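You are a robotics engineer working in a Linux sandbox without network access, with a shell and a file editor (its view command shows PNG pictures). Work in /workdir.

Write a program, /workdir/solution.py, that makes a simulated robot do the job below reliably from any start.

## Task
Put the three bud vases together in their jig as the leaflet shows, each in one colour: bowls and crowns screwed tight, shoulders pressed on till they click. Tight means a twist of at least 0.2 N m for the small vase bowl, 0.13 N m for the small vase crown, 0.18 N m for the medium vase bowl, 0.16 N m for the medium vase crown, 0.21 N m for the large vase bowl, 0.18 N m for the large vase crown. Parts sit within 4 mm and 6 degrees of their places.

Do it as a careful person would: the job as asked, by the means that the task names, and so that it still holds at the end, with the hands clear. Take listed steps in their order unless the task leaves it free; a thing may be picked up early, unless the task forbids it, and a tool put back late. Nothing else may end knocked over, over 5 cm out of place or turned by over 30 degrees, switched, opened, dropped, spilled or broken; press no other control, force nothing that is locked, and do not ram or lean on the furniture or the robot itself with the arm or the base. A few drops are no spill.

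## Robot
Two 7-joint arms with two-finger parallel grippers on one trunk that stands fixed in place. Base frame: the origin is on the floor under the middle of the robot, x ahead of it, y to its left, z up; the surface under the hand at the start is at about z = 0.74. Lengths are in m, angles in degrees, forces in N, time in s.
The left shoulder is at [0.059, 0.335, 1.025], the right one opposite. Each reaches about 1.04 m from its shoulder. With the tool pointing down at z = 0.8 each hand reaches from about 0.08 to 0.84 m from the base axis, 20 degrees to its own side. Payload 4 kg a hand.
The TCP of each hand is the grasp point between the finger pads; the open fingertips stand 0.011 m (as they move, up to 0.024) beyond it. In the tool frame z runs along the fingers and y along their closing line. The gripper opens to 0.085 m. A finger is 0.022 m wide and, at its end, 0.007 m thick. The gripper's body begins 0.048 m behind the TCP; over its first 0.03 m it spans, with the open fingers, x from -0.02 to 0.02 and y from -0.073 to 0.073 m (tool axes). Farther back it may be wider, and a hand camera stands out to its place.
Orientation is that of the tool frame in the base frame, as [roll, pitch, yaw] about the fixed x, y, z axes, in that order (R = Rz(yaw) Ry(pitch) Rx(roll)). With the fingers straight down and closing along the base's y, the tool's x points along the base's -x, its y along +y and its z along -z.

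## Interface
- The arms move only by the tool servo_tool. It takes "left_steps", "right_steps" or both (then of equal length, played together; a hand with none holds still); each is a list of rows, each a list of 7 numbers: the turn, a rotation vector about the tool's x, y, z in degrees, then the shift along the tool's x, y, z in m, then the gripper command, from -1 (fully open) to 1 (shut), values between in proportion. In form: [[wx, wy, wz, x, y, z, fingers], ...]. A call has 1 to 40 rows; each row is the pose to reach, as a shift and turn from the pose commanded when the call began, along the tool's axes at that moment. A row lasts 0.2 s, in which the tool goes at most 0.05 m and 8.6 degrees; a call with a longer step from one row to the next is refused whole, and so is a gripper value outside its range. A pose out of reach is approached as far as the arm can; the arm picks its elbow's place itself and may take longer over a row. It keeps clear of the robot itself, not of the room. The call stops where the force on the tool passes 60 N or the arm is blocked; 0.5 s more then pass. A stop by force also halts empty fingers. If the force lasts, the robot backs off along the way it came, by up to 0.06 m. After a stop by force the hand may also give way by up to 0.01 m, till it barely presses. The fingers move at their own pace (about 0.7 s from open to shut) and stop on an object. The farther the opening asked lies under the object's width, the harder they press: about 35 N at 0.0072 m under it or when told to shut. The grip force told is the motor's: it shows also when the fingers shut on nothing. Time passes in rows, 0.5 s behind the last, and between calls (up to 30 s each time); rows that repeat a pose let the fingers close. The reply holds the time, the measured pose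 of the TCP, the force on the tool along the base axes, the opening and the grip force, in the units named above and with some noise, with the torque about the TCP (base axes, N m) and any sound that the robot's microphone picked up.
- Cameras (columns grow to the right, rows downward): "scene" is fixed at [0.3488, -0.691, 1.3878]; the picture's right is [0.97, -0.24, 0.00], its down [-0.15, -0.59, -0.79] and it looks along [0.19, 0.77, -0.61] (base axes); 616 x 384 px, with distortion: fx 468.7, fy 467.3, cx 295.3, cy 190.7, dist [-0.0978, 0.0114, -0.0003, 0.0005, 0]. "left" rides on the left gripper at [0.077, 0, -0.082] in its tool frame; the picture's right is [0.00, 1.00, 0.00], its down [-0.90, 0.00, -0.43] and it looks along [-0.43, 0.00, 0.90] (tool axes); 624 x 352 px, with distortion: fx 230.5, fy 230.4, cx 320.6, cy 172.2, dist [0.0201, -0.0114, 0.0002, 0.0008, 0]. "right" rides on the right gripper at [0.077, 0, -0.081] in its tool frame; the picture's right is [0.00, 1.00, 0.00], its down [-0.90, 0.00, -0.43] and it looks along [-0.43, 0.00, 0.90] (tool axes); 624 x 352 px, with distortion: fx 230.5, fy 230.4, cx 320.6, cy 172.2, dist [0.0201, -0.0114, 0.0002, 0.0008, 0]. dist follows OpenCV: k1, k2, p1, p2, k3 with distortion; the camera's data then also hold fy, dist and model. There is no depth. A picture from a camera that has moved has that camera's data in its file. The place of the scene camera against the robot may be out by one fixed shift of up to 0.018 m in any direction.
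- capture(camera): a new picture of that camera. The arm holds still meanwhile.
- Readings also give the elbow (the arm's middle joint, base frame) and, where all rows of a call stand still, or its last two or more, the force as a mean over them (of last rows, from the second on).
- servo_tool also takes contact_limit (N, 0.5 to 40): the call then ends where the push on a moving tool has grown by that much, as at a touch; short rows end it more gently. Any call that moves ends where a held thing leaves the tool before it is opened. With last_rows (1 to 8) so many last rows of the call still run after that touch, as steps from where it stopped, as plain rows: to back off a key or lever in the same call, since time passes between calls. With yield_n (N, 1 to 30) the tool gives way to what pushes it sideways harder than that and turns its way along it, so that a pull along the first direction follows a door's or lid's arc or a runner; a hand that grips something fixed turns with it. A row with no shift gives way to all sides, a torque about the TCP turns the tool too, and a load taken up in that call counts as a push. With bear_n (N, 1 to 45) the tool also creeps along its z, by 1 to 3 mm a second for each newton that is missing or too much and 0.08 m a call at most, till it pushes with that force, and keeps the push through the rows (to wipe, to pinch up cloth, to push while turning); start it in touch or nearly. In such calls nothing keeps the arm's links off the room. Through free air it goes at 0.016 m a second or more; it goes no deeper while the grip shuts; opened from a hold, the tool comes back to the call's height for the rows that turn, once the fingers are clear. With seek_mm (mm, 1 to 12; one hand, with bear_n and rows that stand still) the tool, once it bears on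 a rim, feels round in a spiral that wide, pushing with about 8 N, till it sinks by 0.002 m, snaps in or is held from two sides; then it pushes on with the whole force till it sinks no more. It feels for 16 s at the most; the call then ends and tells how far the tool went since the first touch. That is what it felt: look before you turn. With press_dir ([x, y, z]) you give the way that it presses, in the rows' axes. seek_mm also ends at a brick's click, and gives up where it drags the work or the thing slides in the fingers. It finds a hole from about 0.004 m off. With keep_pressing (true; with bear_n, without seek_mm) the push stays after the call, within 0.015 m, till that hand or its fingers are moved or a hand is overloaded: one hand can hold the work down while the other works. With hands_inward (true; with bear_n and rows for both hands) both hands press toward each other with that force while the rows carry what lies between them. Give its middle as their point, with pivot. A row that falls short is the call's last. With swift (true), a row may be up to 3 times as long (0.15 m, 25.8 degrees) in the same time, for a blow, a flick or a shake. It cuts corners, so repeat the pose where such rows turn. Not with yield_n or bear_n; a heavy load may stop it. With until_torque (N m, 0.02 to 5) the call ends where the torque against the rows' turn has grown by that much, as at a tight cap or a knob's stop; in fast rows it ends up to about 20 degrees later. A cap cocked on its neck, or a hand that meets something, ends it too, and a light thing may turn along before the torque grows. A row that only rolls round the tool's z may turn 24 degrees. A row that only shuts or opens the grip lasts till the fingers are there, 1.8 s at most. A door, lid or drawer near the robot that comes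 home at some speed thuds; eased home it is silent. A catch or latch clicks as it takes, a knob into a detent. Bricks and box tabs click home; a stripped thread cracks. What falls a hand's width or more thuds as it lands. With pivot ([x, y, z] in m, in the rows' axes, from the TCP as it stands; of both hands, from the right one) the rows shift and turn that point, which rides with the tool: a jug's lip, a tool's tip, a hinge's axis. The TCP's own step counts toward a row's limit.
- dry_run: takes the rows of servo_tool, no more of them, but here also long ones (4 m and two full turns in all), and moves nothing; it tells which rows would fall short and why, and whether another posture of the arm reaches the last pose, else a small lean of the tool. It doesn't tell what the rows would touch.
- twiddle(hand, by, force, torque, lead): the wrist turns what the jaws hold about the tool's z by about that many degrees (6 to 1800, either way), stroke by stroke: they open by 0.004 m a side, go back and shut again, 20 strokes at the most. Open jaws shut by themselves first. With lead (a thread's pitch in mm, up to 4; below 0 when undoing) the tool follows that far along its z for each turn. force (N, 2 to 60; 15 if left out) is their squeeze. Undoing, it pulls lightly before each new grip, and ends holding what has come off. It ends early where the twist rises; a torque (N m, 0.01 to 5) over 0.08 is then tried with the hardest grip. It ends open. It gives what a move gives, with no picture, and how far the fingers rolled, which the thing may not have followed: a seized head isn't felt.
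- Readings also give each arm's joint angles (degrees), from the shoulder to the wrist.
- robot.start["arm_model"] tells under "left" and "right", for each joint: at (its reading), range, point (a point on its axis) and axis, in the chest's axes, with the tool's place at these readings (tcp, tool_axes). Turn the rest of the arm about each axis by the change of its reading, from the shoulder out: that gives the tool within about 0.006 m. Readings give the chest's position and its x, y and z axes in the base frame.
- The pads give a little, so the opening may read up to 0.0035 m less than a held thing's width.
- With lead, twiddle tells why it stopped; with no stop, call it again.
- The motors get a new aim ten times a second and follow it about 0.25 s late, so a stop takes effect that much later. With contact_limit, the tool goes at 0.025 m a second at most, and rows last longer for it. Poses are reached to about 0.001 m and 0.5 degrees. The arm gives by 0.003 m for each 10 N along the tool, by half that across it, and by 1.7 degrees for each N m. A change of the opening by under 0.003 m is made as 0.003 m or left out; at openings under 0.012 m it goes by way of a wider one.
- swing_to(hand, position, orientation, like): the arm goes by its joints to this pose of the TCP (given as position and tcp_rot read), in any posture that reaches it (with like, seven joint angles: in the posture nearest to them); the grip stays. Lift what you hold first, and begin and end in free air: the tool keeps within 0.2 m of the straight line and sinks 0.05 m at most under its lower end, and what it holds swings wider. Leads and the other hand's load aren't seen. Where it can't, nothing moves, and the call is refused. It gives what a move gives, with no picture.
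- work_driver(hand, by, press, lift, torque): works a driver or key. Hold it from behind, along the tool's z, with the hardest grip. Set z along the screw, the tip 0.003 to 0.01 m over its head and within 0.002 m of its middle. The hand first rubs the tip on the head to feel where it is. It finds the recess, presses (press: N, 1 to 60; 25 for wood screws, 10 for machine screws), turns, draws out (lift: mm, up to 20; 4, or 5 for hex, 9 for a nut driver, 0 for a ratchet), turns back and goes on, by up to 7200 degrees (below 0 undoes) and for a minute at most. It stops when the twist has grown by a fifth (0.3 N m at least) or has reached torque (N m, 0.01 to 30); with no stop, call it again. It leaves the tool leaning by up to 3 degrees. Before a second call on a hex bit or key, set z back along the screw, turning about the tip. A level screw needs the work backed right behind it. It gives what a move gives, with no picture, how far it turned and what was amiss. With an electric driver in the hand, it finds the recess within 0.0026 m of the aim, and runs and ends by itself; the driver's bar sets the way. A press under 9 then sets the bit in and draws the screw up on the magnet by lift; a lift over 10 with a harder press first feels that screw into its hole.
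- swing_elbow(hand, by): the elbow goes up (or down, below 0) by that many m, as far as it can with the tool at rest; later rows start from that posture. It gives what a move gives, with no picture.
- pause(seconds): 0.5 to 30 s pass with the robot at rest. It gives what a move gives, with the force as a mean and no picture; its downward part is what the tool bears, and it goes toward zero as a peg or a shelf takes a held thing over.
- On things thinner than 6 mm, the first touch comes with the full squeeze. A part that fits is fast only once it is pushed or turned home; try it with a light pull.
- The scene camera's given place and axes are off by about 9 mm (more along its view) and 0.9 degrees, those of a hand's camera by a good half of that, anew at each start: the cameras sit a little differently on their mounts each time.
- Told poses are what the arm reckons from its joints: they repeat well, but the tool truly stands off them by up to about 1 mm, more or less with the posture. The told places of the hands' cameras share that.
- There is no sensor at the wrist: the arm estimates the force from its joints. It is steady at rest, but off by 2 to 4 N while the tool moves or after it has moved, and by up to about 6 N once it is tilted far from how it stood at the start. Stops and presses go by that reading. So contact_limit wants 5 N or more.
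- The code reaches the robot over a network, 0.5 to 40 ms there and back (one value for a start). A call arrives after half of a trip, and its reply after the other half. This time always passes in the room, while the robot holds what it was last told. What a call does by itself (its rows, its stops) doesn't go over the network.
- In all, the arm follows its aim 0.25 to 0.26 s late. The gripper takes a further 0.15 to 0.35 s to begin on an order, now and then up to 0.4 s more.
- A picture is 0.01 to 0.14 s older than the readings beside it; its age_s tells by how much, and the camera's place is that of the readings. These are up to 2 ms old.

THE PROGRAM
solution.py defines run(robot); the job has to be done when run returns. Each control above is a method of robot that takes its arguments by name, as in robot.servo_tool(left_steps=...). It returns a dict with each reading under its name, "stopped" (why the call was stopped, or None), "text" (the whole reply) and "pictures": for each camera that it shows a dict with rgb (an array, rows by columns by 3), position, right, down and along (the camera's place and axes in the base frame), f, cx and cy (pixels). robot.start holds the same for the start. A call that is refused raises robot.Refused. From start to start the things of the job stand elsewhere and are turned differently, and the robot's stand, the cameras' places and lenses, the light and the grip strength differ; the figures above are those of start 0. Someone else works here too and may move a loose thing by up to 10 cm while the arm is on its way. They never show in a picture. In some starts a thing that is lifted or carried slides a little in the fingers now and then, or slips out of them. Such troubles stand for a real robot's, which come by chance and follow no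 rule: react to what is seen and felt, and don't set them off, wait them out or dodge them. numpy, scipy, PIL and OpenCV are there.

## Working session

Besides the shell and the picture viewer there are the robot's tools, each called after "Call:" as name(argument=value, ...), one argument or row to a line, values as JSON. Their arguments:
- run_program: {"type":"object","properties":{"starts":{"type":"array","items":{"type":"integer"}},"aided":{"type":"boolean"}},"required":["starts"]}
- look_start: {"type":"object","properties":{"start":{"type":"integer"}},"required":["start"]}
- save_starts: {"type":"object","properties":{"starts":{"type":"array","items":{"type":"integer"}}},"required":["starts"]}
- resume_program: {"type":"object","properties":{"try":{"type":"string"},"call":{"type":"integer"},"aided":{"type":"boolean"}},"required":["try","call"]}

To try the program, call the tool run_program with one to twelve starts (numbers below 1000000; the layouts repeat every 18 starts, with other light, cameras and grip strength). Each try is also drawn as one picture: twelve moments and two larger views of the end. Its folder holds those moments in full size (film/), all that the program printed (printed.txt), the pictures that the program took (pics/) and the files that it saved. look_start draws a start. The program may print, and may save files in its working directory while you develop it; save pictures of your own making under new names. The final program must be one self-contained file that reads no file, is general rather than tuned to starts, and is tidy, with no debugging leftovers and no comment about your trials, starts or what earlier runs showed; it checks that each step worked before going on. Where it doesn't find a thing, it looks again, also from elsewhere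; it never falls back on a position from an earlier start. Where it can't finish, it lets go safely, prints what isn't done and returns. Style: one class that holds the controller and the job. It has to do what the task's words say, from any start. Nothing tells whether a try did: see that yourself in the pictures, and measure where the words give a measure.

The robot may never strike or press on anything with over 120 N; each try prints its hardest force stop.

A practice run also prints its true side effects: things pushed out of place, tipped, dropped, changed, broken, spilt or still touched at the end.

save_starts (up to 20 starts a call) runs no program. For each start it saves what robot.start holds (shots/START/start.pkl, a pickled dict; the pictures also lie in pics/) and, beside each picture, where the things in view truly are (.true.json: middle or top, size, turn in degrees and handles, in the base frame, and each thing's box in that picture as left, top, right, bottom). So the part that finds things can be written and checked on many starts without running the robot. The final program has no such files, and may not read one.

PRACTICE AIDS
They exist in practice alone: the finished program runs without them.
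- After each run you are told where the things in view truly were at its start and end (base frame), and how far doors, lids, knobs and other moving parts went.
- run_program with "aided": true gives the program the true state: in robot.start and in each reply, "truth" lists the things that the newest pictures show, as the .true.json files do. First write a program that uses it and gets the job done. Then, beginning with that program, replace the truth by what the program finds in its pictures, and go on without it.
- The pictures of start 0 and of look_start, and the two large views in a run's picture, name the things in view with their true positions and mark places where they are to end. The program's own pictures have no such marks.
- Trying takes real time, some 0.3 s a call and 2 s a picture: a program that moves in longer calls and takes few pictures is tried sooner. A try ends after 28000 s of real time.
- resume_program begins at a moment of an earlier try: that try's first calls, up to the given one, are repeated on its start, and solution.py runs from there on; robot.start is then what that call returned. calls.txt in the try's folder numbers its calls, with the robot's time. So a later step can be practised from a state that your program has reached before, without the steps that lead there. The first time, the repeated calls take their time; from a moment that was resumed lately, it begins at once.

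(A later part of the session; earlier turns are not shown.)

```bash
cd /workdir && wc -c src/*.py && cat src/a_head.py src/b_move.py
```

```text
 9121 src/a_head.py
14829 src/b_move.py
 9606 src/c_jig.py
10823 src/d_see.py
13296 src/e_find.py
12281 src/f_plan.py
 3689 src/g_handle.py
 5615 src/h_join.py
 3293 src/i_job.py
82553 total
"""Puts three brass bud vases together in their wooden jig, in the order of the leaflet.

The hand cameras are calibrated on the jig's coloured dots.  The parts are found by fitting their
outlines and colour bands to pictures.  A part that is out of easy reach or does not stand upright is
first set down afresh; then it is taken from straight above, joined, and checked.
"""
import re
from collections import Counter
from contextlib import suppress
from functools import lru_cache
from itertools import islice, product
from types import SimpleNamespace

import cv2
import numpy as np
from scipy import ndimage
from scipy.optimize import least_squares
from scipy.spatial.transform import Rotation

MM = 0.001
TABLE = 0.74
SIDE = {"left": 1, "right": -1}
OTHER = {"left": "right", "right": "left"}
SIZES = ("small", "medium", "large")                      # red, green, blue
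KINDS = ("foot", "stem", "bowl", "shoulder", "crown")     # the leaflet's order

# The jig, in its own frame: y runs from the blue pocket to the red one.
JIG_HALF = np.array([0.05, 0.15])
JIG_TOP, POCKET_FLOOR, POCKET_PITCH, DOT_RADIUS = 0.016, 0.010, 0.1, 0.012

# Outlines as (height, radius) in mm, and the corners between which the colour band lies.
OUTLINES = {
    "foot": (
        [(11.2, 18.8), (14.9, 17.1), (19.5, 14.8), (23.2, 10.3), (29, 7.7), (29, 2.5), (54.8, 2.5)],
        [(11.6, 22), (13.9, 21.2), (20.7, 17), (26.9, 10.9), (32.5, 7.6), (32.5, 3), (60.9, 3)],
        [(11.8, 25), (13.7, 23.7), (19.8, 21.6), (28.2, 12.1), (35.7, 8.7), (35.7, 4), (67.6, 3.9)]),
    "stem": (
        [(0, 7), (3.3, 5.5), (7.5, 9.7), (9.6, 9.8), (11.8, 9.7), (15.9, 5.5), (19.2, 7)],
        [(0, 7.6), (3.9, 6), (8.8, 9.9), (11.4, 9.9), (14, 9.9), (18.9, 6), (22.8, 7.6)],
        [(0, 8.4), (4.5, 7.2), (10.2, 10.7), (13, 10.1), (15.8, 10.7), (21.5, 7.2), (26, 8.4)]),
    "bowl": (
        [(0, 7.8), (3, 8.7), (10.9, 14.4), (19.7, 20), (26.4, 22.1), (29.4, 21.9), (29.4, 20), (33.9, 18.4)],
        [(0, 9.8), (2.5, 10.2), (11.2, 17.2), (22.1, 23.1), (30.6, 26.1), (33.8, 26), (33.8, 24), (38.3, 22.6)],
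        [(0, 11.1), (2.4, 12), (13.1, 19.2), (24.9, 25.6), (33.8, 29), (38.3, 30.1), (38.3, 28), (42.8, 26.6)]),
    "shoulder": (
        [(0, 21.8), (5.1, 21.5), (12.8, 20.3), (20.7, 14.9), (26.7, 9.3), (33, 8), (33, 5.9), (38.9, 5.6)],
        [(0, 25.8), (6.9, 25.1), (14.6, 23.9), (22.2, 18.5), (30.6, 11), (38, 9.7), (38, 7.1), (43.9, 7)],
        [(0, 29.5), (7.6, 28.9), (17.9, 26.4), (25.3, 21.2), (34.5, 12.3), (42.3, 11.4), (42.3, 8), (48.3, 8.5)]),
    "crown": (
        [(0, 7.9), (2, 9.1), (2.2, 9.3), (5.2, 9.9), (9.5, 6.6), (17.2, 9.7), (23, 13.5), (26.8, 18.3)],
        [(0, 9.1), (1.3, 9.6), (4.9, 10.8), (5.4, 10.4), (10, 7.8), (19.1, 11.8), (25.5, 16), (30, 21.7)],
        [(0, 9.4), (1.2, 9.9), (4.8, 11.3), (5.7, 11.6), (10.6, 8.7), (21.2, 13.5), (29, 18.6), (33.6, 24.8)]),
}
BANDS = {"foot": (1, 2), "stem": (2, 4), "bowl": (3, 4), "shoulder": (1, 2), "crown": (1, 2)}
HEX_FLATS = (0.043, 0.050, 0.057)

# In mm for each size: where the next part sits, and where the fingers may take hold (the first is to join it).
STEPS = {"foot": (29.7, 32.6, 35.7), "stem": (19.4, 23.2, 26.3), "bowl": (29.4, 33.7, 38.3),
         "shoulder": (33.3, 38.4, 42.6)}
GRIPS = {"foot": ((46, 51, 56), (6, 6, 6)), "stem": ((9.6, 11.4, 13),), "bowl": ((27.5, 32, 36),),
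         "shoulder": ((6.5, 7, 7.5), (9, 10, 11)), "crown": ((26, 29, 32.5), (4, 4, 4))}
GRIP_DEPTH = {"foot": 10, "stem": 6, "bowl": 9, "shoulder": 4, "crown": 9}      # mm from there to the fingertips
STEADY = {"foot": 30, "stem": 16, "bowl": 16, "shoulder": 32, "crown": 16}      # the tilt from which it rights itself

# Room around a grip, from ample to snug: (cost, margin to things in m, margin to the leaflet in cells, snug).
CLEARANCES = ((0, 0.02, 5, False), (0.8, 0.012, 4, False), (2.5, 0.004, 2, False), (3.5, 0.002, 1, True))

# In mm: how far above its seat a part rests before it is driven home, and by how much more at the most.
TRAVEL = {"foot": (0, 0, 0), "stem": (0, 0, 0), "bowl": (2.4, 2.8, 3.9), "shoulder": (1.3, 1.3, 1.5),
          "crown": (1.6, 1.6, 2.8)}
SLACK = {"foot": 1.5, "stem": 8, "bowl": 1.5, "shoulder": 1.5, "crown": 1.5}
TIGHT = {"bowl": (0.2, 0.18, 0.21), "crown": (0.13, 0.16, 0.18)}                # N m
THREAD = {"bowl": 1080, "crown": 720}                                           # degrees from its start to tight
LEADS = (0.8, 1.0, 1.25)                                                        # mm a turn
START_TURN = 100                  # degrees by which a thread is started before the first new grip

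WRIST = 0.3095                    # from the TCP back to the wrist's middle
EYE = np.array([0.077, 0, -0.082])
FITTINGS = (([0.03, -0.018, -0.112], [0.102, 0.018, -0.07]), ([0.03, -0.047, -0.165], [0.078, 0.047, -0.122]),
            ([-0.06, -0.018, -0.12], [-0.035, 0.018, -0.078]))      # the camera and the housings on the wrist
OPEN = 0.085
PITCHES = (-35, 60)               # how far the tool may lean over the table
MOST_ROLL = 35                    # and how far to its side
ASIDE = np.array([-0.065, 0, 0])  # from here, in the tool's frame, the camera sees a seat past the held part
CELL, MAP_CORNER, MAP_SHAPE = 0.004, np.array([0, -0.9]), (300, 450)            # the map of the bench
LEAFLET_TOP, LEAFLET_SLOPE = 0.29, 2.0                                          # the most that it is high and steep
FAINT, VIVID = 0.13, 0.9          # the range of colour strength that marks a part
ATTEMPTS = 16                     # for each part
PATIENCE = 3300                   # s for the whole job


def frame(position=(0, 0, 0), turn=(0, 0, 0)):
    """A 4 x 4 pose from a position and a rotation vector in degrees."""
    pose = np.eye(4)
    pose[:3, :3] = cv2.Rodrigues(np.radians(np.array(turn, float)))[0]
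    pose[:3, 3] = position
    return pose


def turn_of(pose):
    """A pose's rotation vector in degrees."""
    return Rotation.from_matrix(pose[:3, :3]).as_rotvec(degrees=True)


def apply(pose, points):
    return np.asarray(points) @ pose[:3, :3].T + pose[:3, 3]


def shifted(pose, shift):
    return frame(shift) @ pose


def tilt_of(pose):
    """How far a part's axis is from upright, in degrees."""
    return np.degrees(np.arccos(np.clip(pose[2, 2], -1, 1)))


def wrap(angle):
    return (angle + 180) % 360 - 180


def heading(vector):
    return np.degrees(np.arctan2(vector[1], vector[0]))


def tool_pose(position, yaw, pitch=0, roll=0):
    """The tool with its camera toward yaw.  A pitch above 0 raises the camera; a roll slopes the closing line."""
    return frame(position, [0, 0, yaw]) @ frame(turn=[180 + roll, 0, 0]) @ frame(turn=[0, pitch, 0])


def spun(pose, axis, angle):
    """A pose turned about the z axis of another one."""
    return axis @ frame(turn=[0, 0, angle]) @ np.linalg.inv(axis) @ pose


def yaw_of(tool):
    return heading(tool[:3, 1]) + 90


def pitch_of(tool):
    return np.degrees(np.arctan2(tool[2, 0], -tool[2, 2]))


def roll_of(tool):
    return -np.degrees(np.arcsin(tool[2, 1]))


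def tip_reach(width):
    """How far the fingertips stand beyond the TCP at this opening."""
    return -0.029 + 0.053 * np.sqrt(1 - ((width / 2 - 0.005) / 0.057) ** 2)


def gripper_boxes(width):
    """The fingers and their links as (low corner, high corner) in the tool's frame."""
    tip, half = tip_reach(width), width / 2
    boxes = [([-0.011, half, tip - 0.038], [0.011, half + 0.008, tip]),
             ([-0.012, half + 0.005, tip - 0.040], [0.012, half + 0.015, tip - 0.006]),
             ([-0.016, half - 0.002, tip - 0.060], [0.016, half + 0.032, tip - 0.036]),
             ([-0.020, 0, -0.078], [0.020, 0.073, -0.048])]
    boxes = np.array(boxes)
    return np.concatenate([boxes, boxes * [1, -1, 1]])


@lru_cache(maxsize=None)
def gripper_points(width):
    """Points all over the gripper, its camera and the wrist, in the tool's frame."""
    wrist = [circle(12) * 0.045 - [0, 0, back] for back in np.linspace(0.078, WRIST, 8)]
    return np.concatenate([box_points(box, 0.016) for box in gripper_boxes(width)] + wrist
                          + [box_points(box, 0.025) for box in FITTINGS])


def box_points(box, step):
    """A lattice of points that fills a box."""
    ticks = [np.linspace(a, b, int(np.ceil(abs(b - a) / step)) + 1) for a, b in zip(*box)]
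    return np.stack(np.meshgrid(*ticks), -1).reshape(-1, 3)


def cells(points):
    """The map's rows and columns under these points."""
    return tuple(np.clip(np.int32((points[..., i] - MAP_CORNER[i]) / CELL + 0.5), 0, MAP_SHAPE[i] - 1) for i in (0, 1))


def middle(part, pose):
    return apply(pose, [0, 0, part.height / 2])


def circle(count):
    angle = np.linspace(0, 2 * np.pi, count, endpoint=False)
    return np.c_[np.cos(angle), np.sin(angle), np.zeros(count)]


def disc(radius):
    return cv2.getStructuringElement(cv2.MORPH_ELLIPSE, (2 * radius + 1, 2 * radius + 1))


def sample(image, pixels):
    pixels = np.asarray(pixels, np.float32)
    return cv2.remap(image, pixels[..., 0], pixels[..., 1], cv2.INTER_LINEAR, borderMode=cv2.BORDER_CONSTANT)


class VaseAssembler:
    """The robot's controller and the job.  A step that does not work raises RuntimeError."""

    def __init__(self, robot):
        self.robot = robot
        self.troubles = (RuntimeError, ValueError, robot.Refused)
        self.reading = robot.start
        self.arm = {hand: {key: np.array(value) for key, value in robot.start["arm_model"][hand].items()}
                    for hand in SIDE}
        self.chest = frame(robot.start["chest position"])
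        self.shoulder = {hand: apply(self.chest, self.arm[hand]["point"][1]) for hand in SIDE}
        self.opening = {hand: OPEN for hand in SIDE}
        self.mount = {hand: np.eye(4) for hand in SIDE}     # correction of the camera's told pose
        self.jig = {}                                       # the jig's pose as each hand measures it
        self.parts = [self.make_part(kind, size) for kind in KINDS for size in range(3)]
        self.play = np.zeros((3, 3))                        # how far each vase stands off its pocket's middle
        self.abandoned = []                                 # the parts that were given up
        self.bench = np.zeros(MAP_SHAPE)                    # the views' votes for bare table
        self.ground = np.zeros(MAP_SHAPE, bool)             # the table's top, with what lies on it
        self.field = np.zeros(MAP_SHAPE, bool)              # where parts may lie: the same, without its very edge
        self.backdrop = np.zeros(MAP_SHAPE)                 # the heights of the leaflet and the wall behind it
        self.wall = self.shoulder["left"][1] + 0.145        # how far to the left there is room for certain
        self.busy = None                                    # the hand that is away from its rest
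        self.load = None                                    # the part in that hand
        self.trail = None                                   # where a missing part was last

    # ------------------------------------------------------------------ the arms

    def tool(self, hand):
        pose = frame(self.reading[hand + "_position"])
        pose[:3, :3] = Rotation.from_euler("xyz", self.reading[hand + "_tcp_rot"], degrees=True).as_matrix()
        return pose

    def width(self, hand):
        return self.reading[hand + "_gripper_width"]

    def angles(self, hand):
        return np.array(self.reading[hand + "_joint angles"])

    def near(self, hand, pose, distance, angle):
        miss = np.linalg.inv(pose) @ self.tool(hand)
        return np.linalg.norm(miss[:3, 3]) < distance and np.linalg.norm(turn_of(miss)) < angle

    def bearing(self, hand, point):
        """The direction from the shoulder to a point: at this yaw the wrist is in the middle of its range."""
        return heading(point - self.shoulder[hand])

    def stretch(self, hand, pose):
        """The distance from the shoulder to the wrist at this pose of the tool."""
        return np.linalg.norm(apply(pose, [0, 0, -WRIST]) - self.shoulder[hand])

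    def within_reach(self, hand, pose, limit=0.69):
        """This pose, drawn level toward the shoulder as far as needed."""
        inward = (self.shoulder[hand] - apply(pose, [0, 0, -WRIST])) * [1, 1, 0]
        while self.stretch(hand, pose) > limit:
            pose = shifted(pose, inward * 0.01)
        return pose

    def rest_pose(self, hand):
        beside = self.jig[hand][1, 3] + 0.36 * SIDE[hand]
        place = [0.42, min(beside, self.wall - 0.16)] if hand == "left" else [0.31, min(beside, -0.48)]
        return tool_pose([*place, TABLE + 0.3], 0)

    def linkage(self, hand, angles):
        """The tool's pose at these joint angles, with a point on each joint's axis and the axes' directions."""
        arm, link, points, axes = self.arm[hand], self.chest, [], []
        for point, axis, angle in zip(arm["point"], arm["axis"], angles - arm["at"]):
            points.append(apply(link, point))
            axes.append(link[:3, :3] @ axis)
            joint = frame(turn=axis * angle)
            joint[:3, 3] = point - joint[:3, :3] @ point
            link = link @ joint
        tool = frame(arm["tcp"])
        tool[:3, :3] = arm["tool_axes"].T
        return link @ tool, np.array(points), np.array(axes)

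    def follow(self, hand, way, angles, spare):
        """The joint angles after a way; None if the arm would meet a stop, the wall or the resting arm on it.

        A plan asks for spare room, so that the move is still possible when it comes to it.
        """
        (low, high), resting, least = self.arm[hand]["range"].T, self.rest_pose(OTHER[hand])[:2, 3], None
        for pose in [*way, way[-1]]:
            tool, points, axes = self.linkage(hand, angles)
            limbs = np.array([points[3], points[5], tool[:3, 3], apply(tool, EYE)])
            joints = np.r_[np.minimum(angles - low, high - angles) - 4, 75 - abs(angles[4])] - 6 * spare
            gaps = np.r_[self.wall - limbs[:, 1] - [0.118, 0.085, 0.055, 0.065], limbs[0, 2] - TABLE - 0.29,
                         np.linalg.norm(limbs[:, :2] - resting, axis=1) - [0.19, 0.19, 0.21, 0.17]] - 0.01 * spare
            room = np.r_[np.radians(joints), gaps]
            least = np.minimum(room, 0) - 0.005 if least is None else least
            jacobian = np.r_[np.cross(axes, tool[:3, 3] - points).T, axes.T]
            miss = np.r_[pose[:3, 3] - tool[:3, 3], np.radians(turn_of(pose @ np.linalg.inv(tool)))]
            step = np.degrees(jacobian.T @ np.linalg.solve(jacobian @ jacobian.T + 1e-5 * np.eye(6), miss))
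            if (room < least).any() or abs(step).max() > 32 - 6 * spare:
                return None
            angles = angles + step
        return angles

    def between(self, hand, poses, step=0.04):
        """The way along these poses in small steps, without its first pose; the wrist keeps off its stop."""
        marks = [np.r_[pose[:3, 3], wrap(yaw_of(pose) - self.bearing(hand, pose[:3, 3])), pitch_of(pose), roll_of(pose)]
                 for pose in poses]
        way = []
        for a, b in zip(marks, marks[1:]):
            yaws = [c[3] + self.bearing(hand, c[:3]) for c in np.linspace(a, b, 7)]
            turn = np.hypot(6 * abs(wrap(np.diff(yaws))).max() + abs(b[5] - a[5]), b[4] - a[4])
            count = int(np.ceil(max(np.linalg.norm(b[:3] - a[:3]) / step, turn / 7) - 0.01))
            steps = np.linspace(a, b, count + 1)[1:]
            way += [tool_pose(c[:3], c[3] + self.bearing(hand, c[:3]), *c[4:]) for c in steps]
        return way or poses[-1:]

    def servo(self, hand, poses, **options):
        """One call of the arm; returns why it stopped early, or None."""
        back, fingers = np.linalg.inv(self.tool(hand)), 1 - 2 * self.opening[hand] / OPEN
        rows = [np.r_[turn_of(back @ pose), (back @ pose)[:3, 3], fingers].tolist() for pose in poses]
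        self.reading = self.robot.servo_tool(**{hand + "_steps": rows}, **options)
        if self.load and ("left the tool" in self.reading["text"] or self.width(hand) < self.load.width / 2):
            part, self.load = self.load, None
            part.pose = frame([*self.tool(hand)[:2, 3], TABLE])
            raise self.lose(part, "slipped out of the fingers")
        return self.reading["stopped"]

    def move(self, hand, *poses, step=0.04):
        """Move through free air by way of these poses, and come to rest."""
        way = self.between(hand, [self.tool(hand), *poses], step) + [poses[-1]] * 2
        for first in range(0, len(way), 40):
            rows = way[first:first + 40]
            stopped = self.servo(hand, rows)
            if not stopped and not self.near(hand, rows[-1], 0.003, 2):
                stopped = self.servo(hand, rows[-1:] * 2)
            if stopped or not self.near(hand, rows[-1], 0.006, 4):
                raise RuntimeError(stopped or "the arm fell short")

    def settle(self, hand, pose):
        """Go to a pose close by, and trim away what the joints' friction leaves."""
        self.move(hand, pose, step=0.02)
        for _ in range(3):
            if not self.near(hand, pose, 0.0004, 0.4):
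                self.servo(hand, [pose] * 2)

    def lower(self, hand, pose, limit, step):
        """Go slowly toward a pose; returns whether the tool touched something on the way."""
        way = self.between(hand, [self.tool(hand), pose], step) + [pose]
        return any(self.servo(hand, way[first:first + 40], contact_limit=limit) for first in range(0, len(way), 40))

    def grip(self, hand, opening):
        self.opening[hand] = min(opening, OPEN)
        self.servo(hand, [self.tool(hand)] * 3)

    def unwind(self, hand):
        """Turn the wrist to the middle of its range."""
        roll = SIDE[hand] * self.angles(hand)[6]
        self.servo(hand, [self.tool(hand) @ frame(turn=[0, 0, -angle]) for angle in np.linspace(0, roll, 13)[1:]])

    def swing(self, hand, pose):
        """Go to an upright pose by the joints, and end with the elbow over the line from shoulder to wrist."""
        bearing = self.bearing(hand, pose[:3, 3])
        like = [-SIDE[hand] * bearing, 20, 0, 88, 0, 72, -SIDE[hand] * wrap(yaw_of(pose) - bearing)]
        orientation = Rotation.from_matrix(pose[:3, :3]).as_euler("xyz", degrees=True)
        self.reading = self.robot.swing_to(hand=hand, position=pose[:3, 3].tolist(), orientation=orientation.tolist(),
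                                           like=[float(angle) for angle in like])

    def square_up(self, hand):
        """With the tool upright in free air, bring a strayed elbow back; where it cannot, the posture stays."""
        tool = self.tool(hand)
        turn = wrap(yaw_of(tool) - self.bearing(hand, tool[:3, 3]))
        if tilt_of(tool) > 177 and abs(SIDE[hand] * self.angles(hand)[2] - 0.25 * turn) > 20:
            with suppress(self.robot.Refused):
                self.swing(hand, tool)

    # ------------------------------------------------------------------ ways over the bench

    def known(self, *but):
        """The parts whose places are known and that are not in the hand."""
        return [part for part in self.parts if part.pose is not None and part not in (self.load, *but)]

    def relief(self, margin, floor=0.0, skip=()):
        """A map of how high things stand on the bench, each grown by a margin."""
        heights = np.full(MAP_SHAPE, TABLE + floor)
        things = [apply(part.pose, part.skin) for part in self.known(*skip)]
        things += [apply(self.seat(part), part.skin) for part in self.missing() if self.trail is not None]
        things += [apply(self.jig["left"], box_points(box, 1))
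                   for box in ([[*-JIG_HALF, 0], [*JIG_HALF, JIG_TOP]], [[-0.012, -0.172, 0], [0.012, 0.172, 0.004]])]
        for points in sorted(things, key=lambda points: points[:, 2].max()):
            hull = cv2.convexHull(np.stack(cells(points)[::-1], 1))
            top = max(points[:, 2].max() + margin, TABLE + floor)
            cv2.fillConvexPoly(heights, hull, top)
            cv2.polylines(heights, [hull], True, top, max(2 * round(margin / CELL), 1))
        return heights

    def walled(self, relief, spare):
        """A relief with the leaflet and the wall on it, grown by so many cells."""
        return np.maximum(TABLE + cv2.dilate(self.backdrop, disc(spare)), relief)

    @staticmethod
    def rise(relief, points):
        """How far these points have to be raised to clear a relief."""
        return (relief[cells(points)] - points[..., 2]).max(-1)

    def raised(self, way, relief, points):
        """A way lifted, in one arch, until these points of the tool clear a relief."""
        heights = np.array([pose[2, 3] for pose in way])
        needed = heights + self.rise(relief, np.array([apply(pose, points) for pose in way]))
        needed = np.maximum(heights, np.r_[needed[0], ndimage.maximum_filter1d(needed, 3)[1:-1], needed[-1]])
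        needed = np.minimum(np.maximum.accumulate(needed), np.maximum.accumulate(needed[::-1])[::-1])
        return [shifted(pose, [0, 0, lift]) for pose, lift in zip(way, needed - heights)]

    def route(self, hand, start, angles, goal, width, load=None, spare=0):
        """A way to a pose, or to just above it, clear of all things, and the joint angles at its end; or None.

        A load is given as the part and its pose in the tool's frame; it is carried low.
        """
        points = gripper_points(round(width, 3))
        if load:
            points = np.r_[points, apply(load[1], load[0].skin[::5])]
            relief = self.relief(0.016, 0.075 if self.missing() else 0.02, load[:1])
        else:
            relief = self.relief(0.024, 0.085)
        halfway = self.between(hand, [start, goal])
        halfway, across = halfway[(len(halfway) - 1) // 2], np.cross(goal[:3, 3] - start[:3, 3], [0, 0, 1])
        detours = [shifted(halfway, bend * across) for bend in (0, -0.2, 0.2, -0.4, 0.4)]
        detours += [tool_pose(end[:3, 3] - [back, 0, 0], yaw, pitch_of(end)) for end in (start, goal)
                    for back in (0.05, 0.14) for yaw in (yaw_of(end), self.bearing(hand, end[:3, 3]))]
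        ways = [[start] + self.between(hand, [start, detour, goal], 0.02 if load else 0.03) for detour in detours]
        for margin in (4, 0):
            walled = self.walled(relief, margin + spare)
            raised = [self.raised(way, walled, points) for way in ways]
            for way in sorted(raised, key=lambda way: sum(pose[2, 3] - TABLE for pose in way)
                              * (1 if way is raised[0] else 1.15)):
                end = self.follow(hand, self.between(hand, [start, *way]), angles, spare)
                if end is not None:
                    return way, end
        return None

    def travel(self, hand, goal):
        """Go to a pose, or to just above it, with the other hand at rest; returns whether there was a way."""
        if self.busy == OTHER[hand]:
            self.park()
        self.busy = hand
        route = self.route(hand, self.tool(hand), self.angles(hand), goal, max(self.width(hand), self.opening[hand]),
                           self.load and (self.load, self.load.held))
        if route:
            self.move(hand, *route[0], step=0.025 if self.load else 0.04)
        return bool(route)

    def park(self):
        """Take the busy hand to its rest; out of an awkward posture, it draws back, rises and swings there."""
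        hand = self.busy
        if hand:
            rest = self.rest_pose(hand)
            if not self.travel(hand, rest):
                tool = self.tool(hand)
                above = self.within_reach(hand, shifted(tool, [0, 0, max(rest[2, 3] - tool[2, 3], 0)]))
                self.servo(hand, self.between(hand, [tool, shifted(tool, [0, 0, 0.08]), above])[:40])
                self.swing(hand, rest)
            self.square_up(hand)
            self.busy = None
```

```bash
cd /workdir && cat src/g_handle.py src/h_join.py src/i_job.py
```

```text
    # ------------------------------------------------------------------ taking and setting down

    def confirm(self, part, view):
        """Measure a part's place from close by; returns how far that is from where it was thought to be.

        A view in which it is hidden or unclear, or that is too flat to tell its distance, changes nothing.
        """
        before = middle(part, part.pose)
        sight = view.camera[:3, 3] - before
        pose, likeness = (None, None) if self.on_seat(part) else self.refit(part, part.pose, [view])
        if likeness is not None and likeness < 0.25:
            raise self.lose(part, "is not where it was")
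        if likeness is not None and likeness > 0.6 and sight[2] > 0.45 * np.linalg.norm(sight):
            part.pose = pose
        return middle(part, part.pose) - before

    def pick(self, part, plan):
        """Take a part as planned; returns False if it has moved so far that a new plan is due."""
        hand, tool = plan.hand, plan.tool
        self.opening[hand] = plan.opening
        part.tried.append((tool, part.pose[:3, 3]))
        if not self.travel(hand, tool):
            raise RuntimeError(f"there is no way to the {part.name}")
        shift = self.confirm(part, self.look(hand))
        if np.linalg.norm(shift) > 0.005:
            return False
        tool = shifted(tool, shift)
        self.move(hand, shifted(tool, [0, 0, self.tool(hand)[2, 3] - tool[2, 3]]))
        if self.lower(hand, tool, 9, 0.005):
            raise self.lose(part, "is not where it was, or something is in the way")
        shift = self.confirm(part, self.look(hand))
        if np.linalg.norm(shift) > 0.005:
            return False
        self.settle(hand, shifted(tool, shift))
        self.grip(hand, 0)
        if not -0.006 < self.width(hand) - plan.width < 0.004 or self.width(hand) < plan.width / 2:
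            self.grip(hand, plan.opening)
            raise self.lose(part, "is not between the fingers")
        self.confirm(part, self.look(hand))
        part.held, part.width, self.load = np.linalg.inv(self.tool(hand)) @ part.pose, plan.width, part
        return True

    def release(self, hand):
        part, self.load = self.load, None
        part.pose = self.tool(hand) @ part.held
        self.grip(hand, max(part.width + 0.016, 0.03))

    def put(self, part, plan):
        """Set the held part down on the table."""
        if not self.travel(plan.hand, plan.goal):
            raise RuntimeError(f"there is no way to set the {part.name} down")
        self.lower(plan.hand, shifted(plan.goal, [0, 0, -0.003]), 6, 0.002)
        self.release(plan.hand)
        part.pose = self.at_rest(part, part.pose)
        if tilt_of(part.pose) > 1:
            self.grip(plan.hand, OPEN)
            self.lose(part)

    def let_go(self):
        """After a setback: set down what is held, or open the empty fingers a little."""
        hand, part = self.busy, self.load
        if part:
            tool = self.tool(hand)
            part.pose, part.turned = tool @ part.held, 0
            plan = SimpleNamespace(hand=hand, tool=tool, angles=self.angles(hand), pitch=pitch_of(tool), held=part.held,
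                                   width=part.width, opening=round(min(part.width + 0.016, OPEN), 3))
            if self.plan_putting(part, plan, self.spots(part, [hand])):
                self.put(part, plan)
            else:
                self.lower(hand, shifted(tool, [0, 0, TABLE - self.lowest(part.pose, part.skin) - 0.003]), 6, 0.002)
                self.release(hand)
                self.lose(part)
        elif hand and not self.opening[hand]:
            self.grip(hand, self.width(hand) + 0.012)

    # ------------------------------------------------------------------ joining

    def measure(self, hand, vase, views):
        """Measure how a vase stands in its pocket; returns the likeness."""
        placed = [(part, self.seat(part, hand)) for part in vase]
        motion, likeness = self.fit(placed, views, [3, 3, 0, 0, 0, 0], self.known(*vase))
        if (likeness or 0) > 0.45:
            self.play[vase[0].size] += motion[:3, 3]
            for part in vase:
                part.pose = self.seat(part, hand)
        return likeness or 0

    def gap(self, hand, part):
        """How far, in mm, the held part is above where it comes to rest on its seat."""
        return (self.tool(hand) @ part.held - self.seat(part, hand))[2, 3] / MM - TRAVEL[part.kind][part.size]

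    def offer(self, part, plan):
        """Bring the held part over its seat and lower it until it rests there.

        Feeling round for the seat may rock a tall vase, so there a fresh grip is tried first.
        """
        hand, vase, headroom = plan.hand, self.vase(part), self.headroom(part)

        def over(height):
            return shifted(self.seated_tool(hand, part, part.held, plan.yaw), [0, 0, height])

        if not self.travel(hand, over(headroom + 0.016) @ frame(ASIDE)):
            raise RuntimeError(f"there is no way to the seat of the {part.name}")
        views = [self.look(hand)] if vase else []
        self.move(hand, over(headroom + 0.016), step=0.02)
        if vase and self.measure(hand, vase, views + [self.look(hand)]) <= 0.45:
            self.let_go()
            self.review()
            raise RuntimeError(f"the {SIZES[part.size]} vase does not look as it should")
        self.settle(hand, over(headroom + 0.004))
        self.lower(hand, over(-0.005), 6, 0.002)
        gap, part.offers = self.gap(hand, part), part.offers + 1
        if gap > SLACK[part.kind] and (len(vase) < 2 or part.offers % 2 == 0):
            self.servo(hand, [self.tool(hand)] * 4, bear_n=10, seek_mm=3)
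            gap = self.gap(hand, part) + 1      # the pads give by a millimetre under this push
        if not -4.5 < gap < SLACK[part.kind] or np.linalg.norm((self.tool(hand) - over(0))[:2, 3]) > 0.0045:
            self.move(hand, shifted(self.tool(hand), [0, 0, headroom + 0.016]), step=0.004)
            raise RuntimeError(f"the {part.name} does not go into its place")

    def press(self, hand, part):
        """Push on a shoulder's neck with the shut fingers until it clicks."""
        touch = tool_pose(apply(part.pose, [0, 0, part.height + tip_reach(0)]), yaw_of(self.tool(hand)))
        self.settle(hand, shifted(touch, [0, 0, 0.008]))
        self.grip(hand, 0)
        met = self.lower(hand, shifted(touch, [0, 0, -0.008]), 6, 0.002)
        for force in (28, 36, 44):
            if met and not part.clicked:
                self.servo(hand, [self.tool(hand)] * 8, bear_n=force)
                part.clicked = bool(re.search("heard: .*(snap|click)", self.reading["text"]))
        self.move(hand, shifted(touch, [0, 0, 0.02]), step=0.01)
        if not part.clicked:
            raise self.lose(part, "does not click")

    def twiddle(self, hand, part, by):
        """Turn a part on its thread, stroke by stroke; returns the reply's text."""
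        effort = {"torque": TIGHT[part.kind][part.size] + 0.17} if by > 0 else {"force": 40}
        self.reading = self.robot.twiddle(hand=hand, by=by, lead=LEADS[part.size] * (1 if by > 0 else -1), **effort)
        rolled = re.search(r"fingers rolled: (-?[\d.]+)", self.reading["text"])
        part.turned += np.copysign(float(rolled.group(1)), by) if rolled else 0
        return self.reading["text"]

    def screw(self, hand, part):
        """Start the held part on its thread, and turn it until it is tight after the thread's whole length."""
        start, seat = self.tool(hand), self.seat(part, hand)
        self.servo(hand, [spun(start, seat, -turn) for turn in np.linspace(0, START_TURN, 14)], bear_n=5)
        part.pose, part.turned, self.load = seat, part.turned + START_TURN, None
        self.opening[hand] = min(part.width + 0.016, OPEN)
        proper = next(self.holds(part, yaw_of(self.tool(hand)), 0, 0, 0, False)).tool
        proper = shifted(proper, [0, 0, TRAVEL[part.kind][part.size] * MM])
        if not self.near(hand, proper, 0.002, 2):
            self.grip(hand, self.opening[hand])
            self.settle(hand, proper)
        for _ in range(4):
            text = self.twiddle(hand, part, THREAD[part.kind] + 180)
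            if re.search("(hold|on) nothing", text):
                raise self.lose(part, "has left the fingers")
            if re.search("twist at the wrist rose|turns too hard", text):
                if part.turned > 0.7 * THREAD[part.kind]:
                    return self.grip(hand, self.opening[hand])
                break
        self.twiddle(hand, part, -THREAD[part.kind] - 360)
        self.grip(hand, 0)
        self.load = part
        raise RuntimeError(f"the {part.name} does not run on its thread")

    def join(self, part, plan):
        """Join the held part to its vase, and lift the hand off it."""
        hand = plan.hand
        if plan.yaw is not None:
            self.offer(part, plan)
        if part.kind in TIGHT:
            self.screw(hand, part)
        else:
            self.release(hand)
        part.pose = self.seat(part, hand)
        if part.kind == "shoulder":
            self.press(hand, part)
        part.joined = True
        print(f"joined the {part.name}")
        if self.travel(hand, self.tool(hand)):
            self.square_up(hand)

    # ------------------------------------------------------------------ the job

    def rearrange(self, part):
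        """Set a part down afresh so that it can be joined; where it is hemmed in, take a neighbour away."""
        plan = self.plan_moving(part, self.joiners(part))
        if not plan and self.busy:
            self.park()
            plan = self.plan_moving(part, self.joiners(part))
        place = middle(part, part.pose)
        crowd = sorted(self.known(part), key=lambda other: np.linalg.norm(middle(other, other.pose) - place))
        for other in crowd:
            if not plan and not self.on_seat(other) and np.linalg.norm(middle(other, other.pose) - place) < 0.14:
                part, plan = other, self.plan_moving(other, self.joiners(other), place)
        if not plan:
            self.recognise(self.inspect(place, 0.12))
            raise RuntimeError(f"the {part.name} cannot be taken")
        if self.pick(part, plan):
            self.put(part, plan)

    def advance(self, part):
        """Take the next step toward joining a part."""
        if tilt_of(part.pose) > 1:
            rough, part.pose = part.pose, None
            self.recognise(self.inspect(middle(part, rough), 0.1))
            part.pose = rough if part.pose is None else part.pose
        plan = self.plan_joining(part)
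        if not plan:
            self.rearrange(part)
        elif self.pick(part, plan):
            self.join(part, plan)

    def assemble(self):
        """Join the parts in the leaflet's order; a vase whose next part cannot be joined is left as it is."""
        attempts, sought = Counter(), self.missing()
        while due := [part for part in self.parts if not (part.joined or part in self.abandoned)]:
            if self.reading["time_s"] > PATIENCE:
                raise RuntimeError("the job takes too long")
            part = due[0]
            attempts[part.name] += 1
            try:
                self.let_go()
                if part.pose is None or self.missing() != sought:
                    self.search()
                    sought = self.missing()
                if part.pose is None:
                    attempts[part.name] += ATTEMPTS // 3
                    raise RuntimeError(f"the {part.name} is not found")
                if all(below.joined for below in self.vase(part)):
                    self.advance(part)
                if all(other.joined for other in self.parts):
                    self.review()
            except self.troubles as trouble:
                print(f"setback: {trouble}")
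            if attempts[part.name] >= ATTEMPTS and not part.joined:
                print(f"gave up on the {part.name}")
                self.abandoned += [other for other in due if other.size == part.size]

    def run(self):
        try:
            self.survey()
            self.assemble()
        except self.troubles as trouble:
            print(f"stopped: {trouble}")
        undone = [part.name for part in self.parts if not part.joined]
        for step in (self.let_go, self.park) if undone else ():
            with suppress(*self.troubles):
                step()
        print("not joined: " + ", ".join(undone) if undone else "all three vases are put together")


def run(robot):
    VaseAssembler(robot).run()
```

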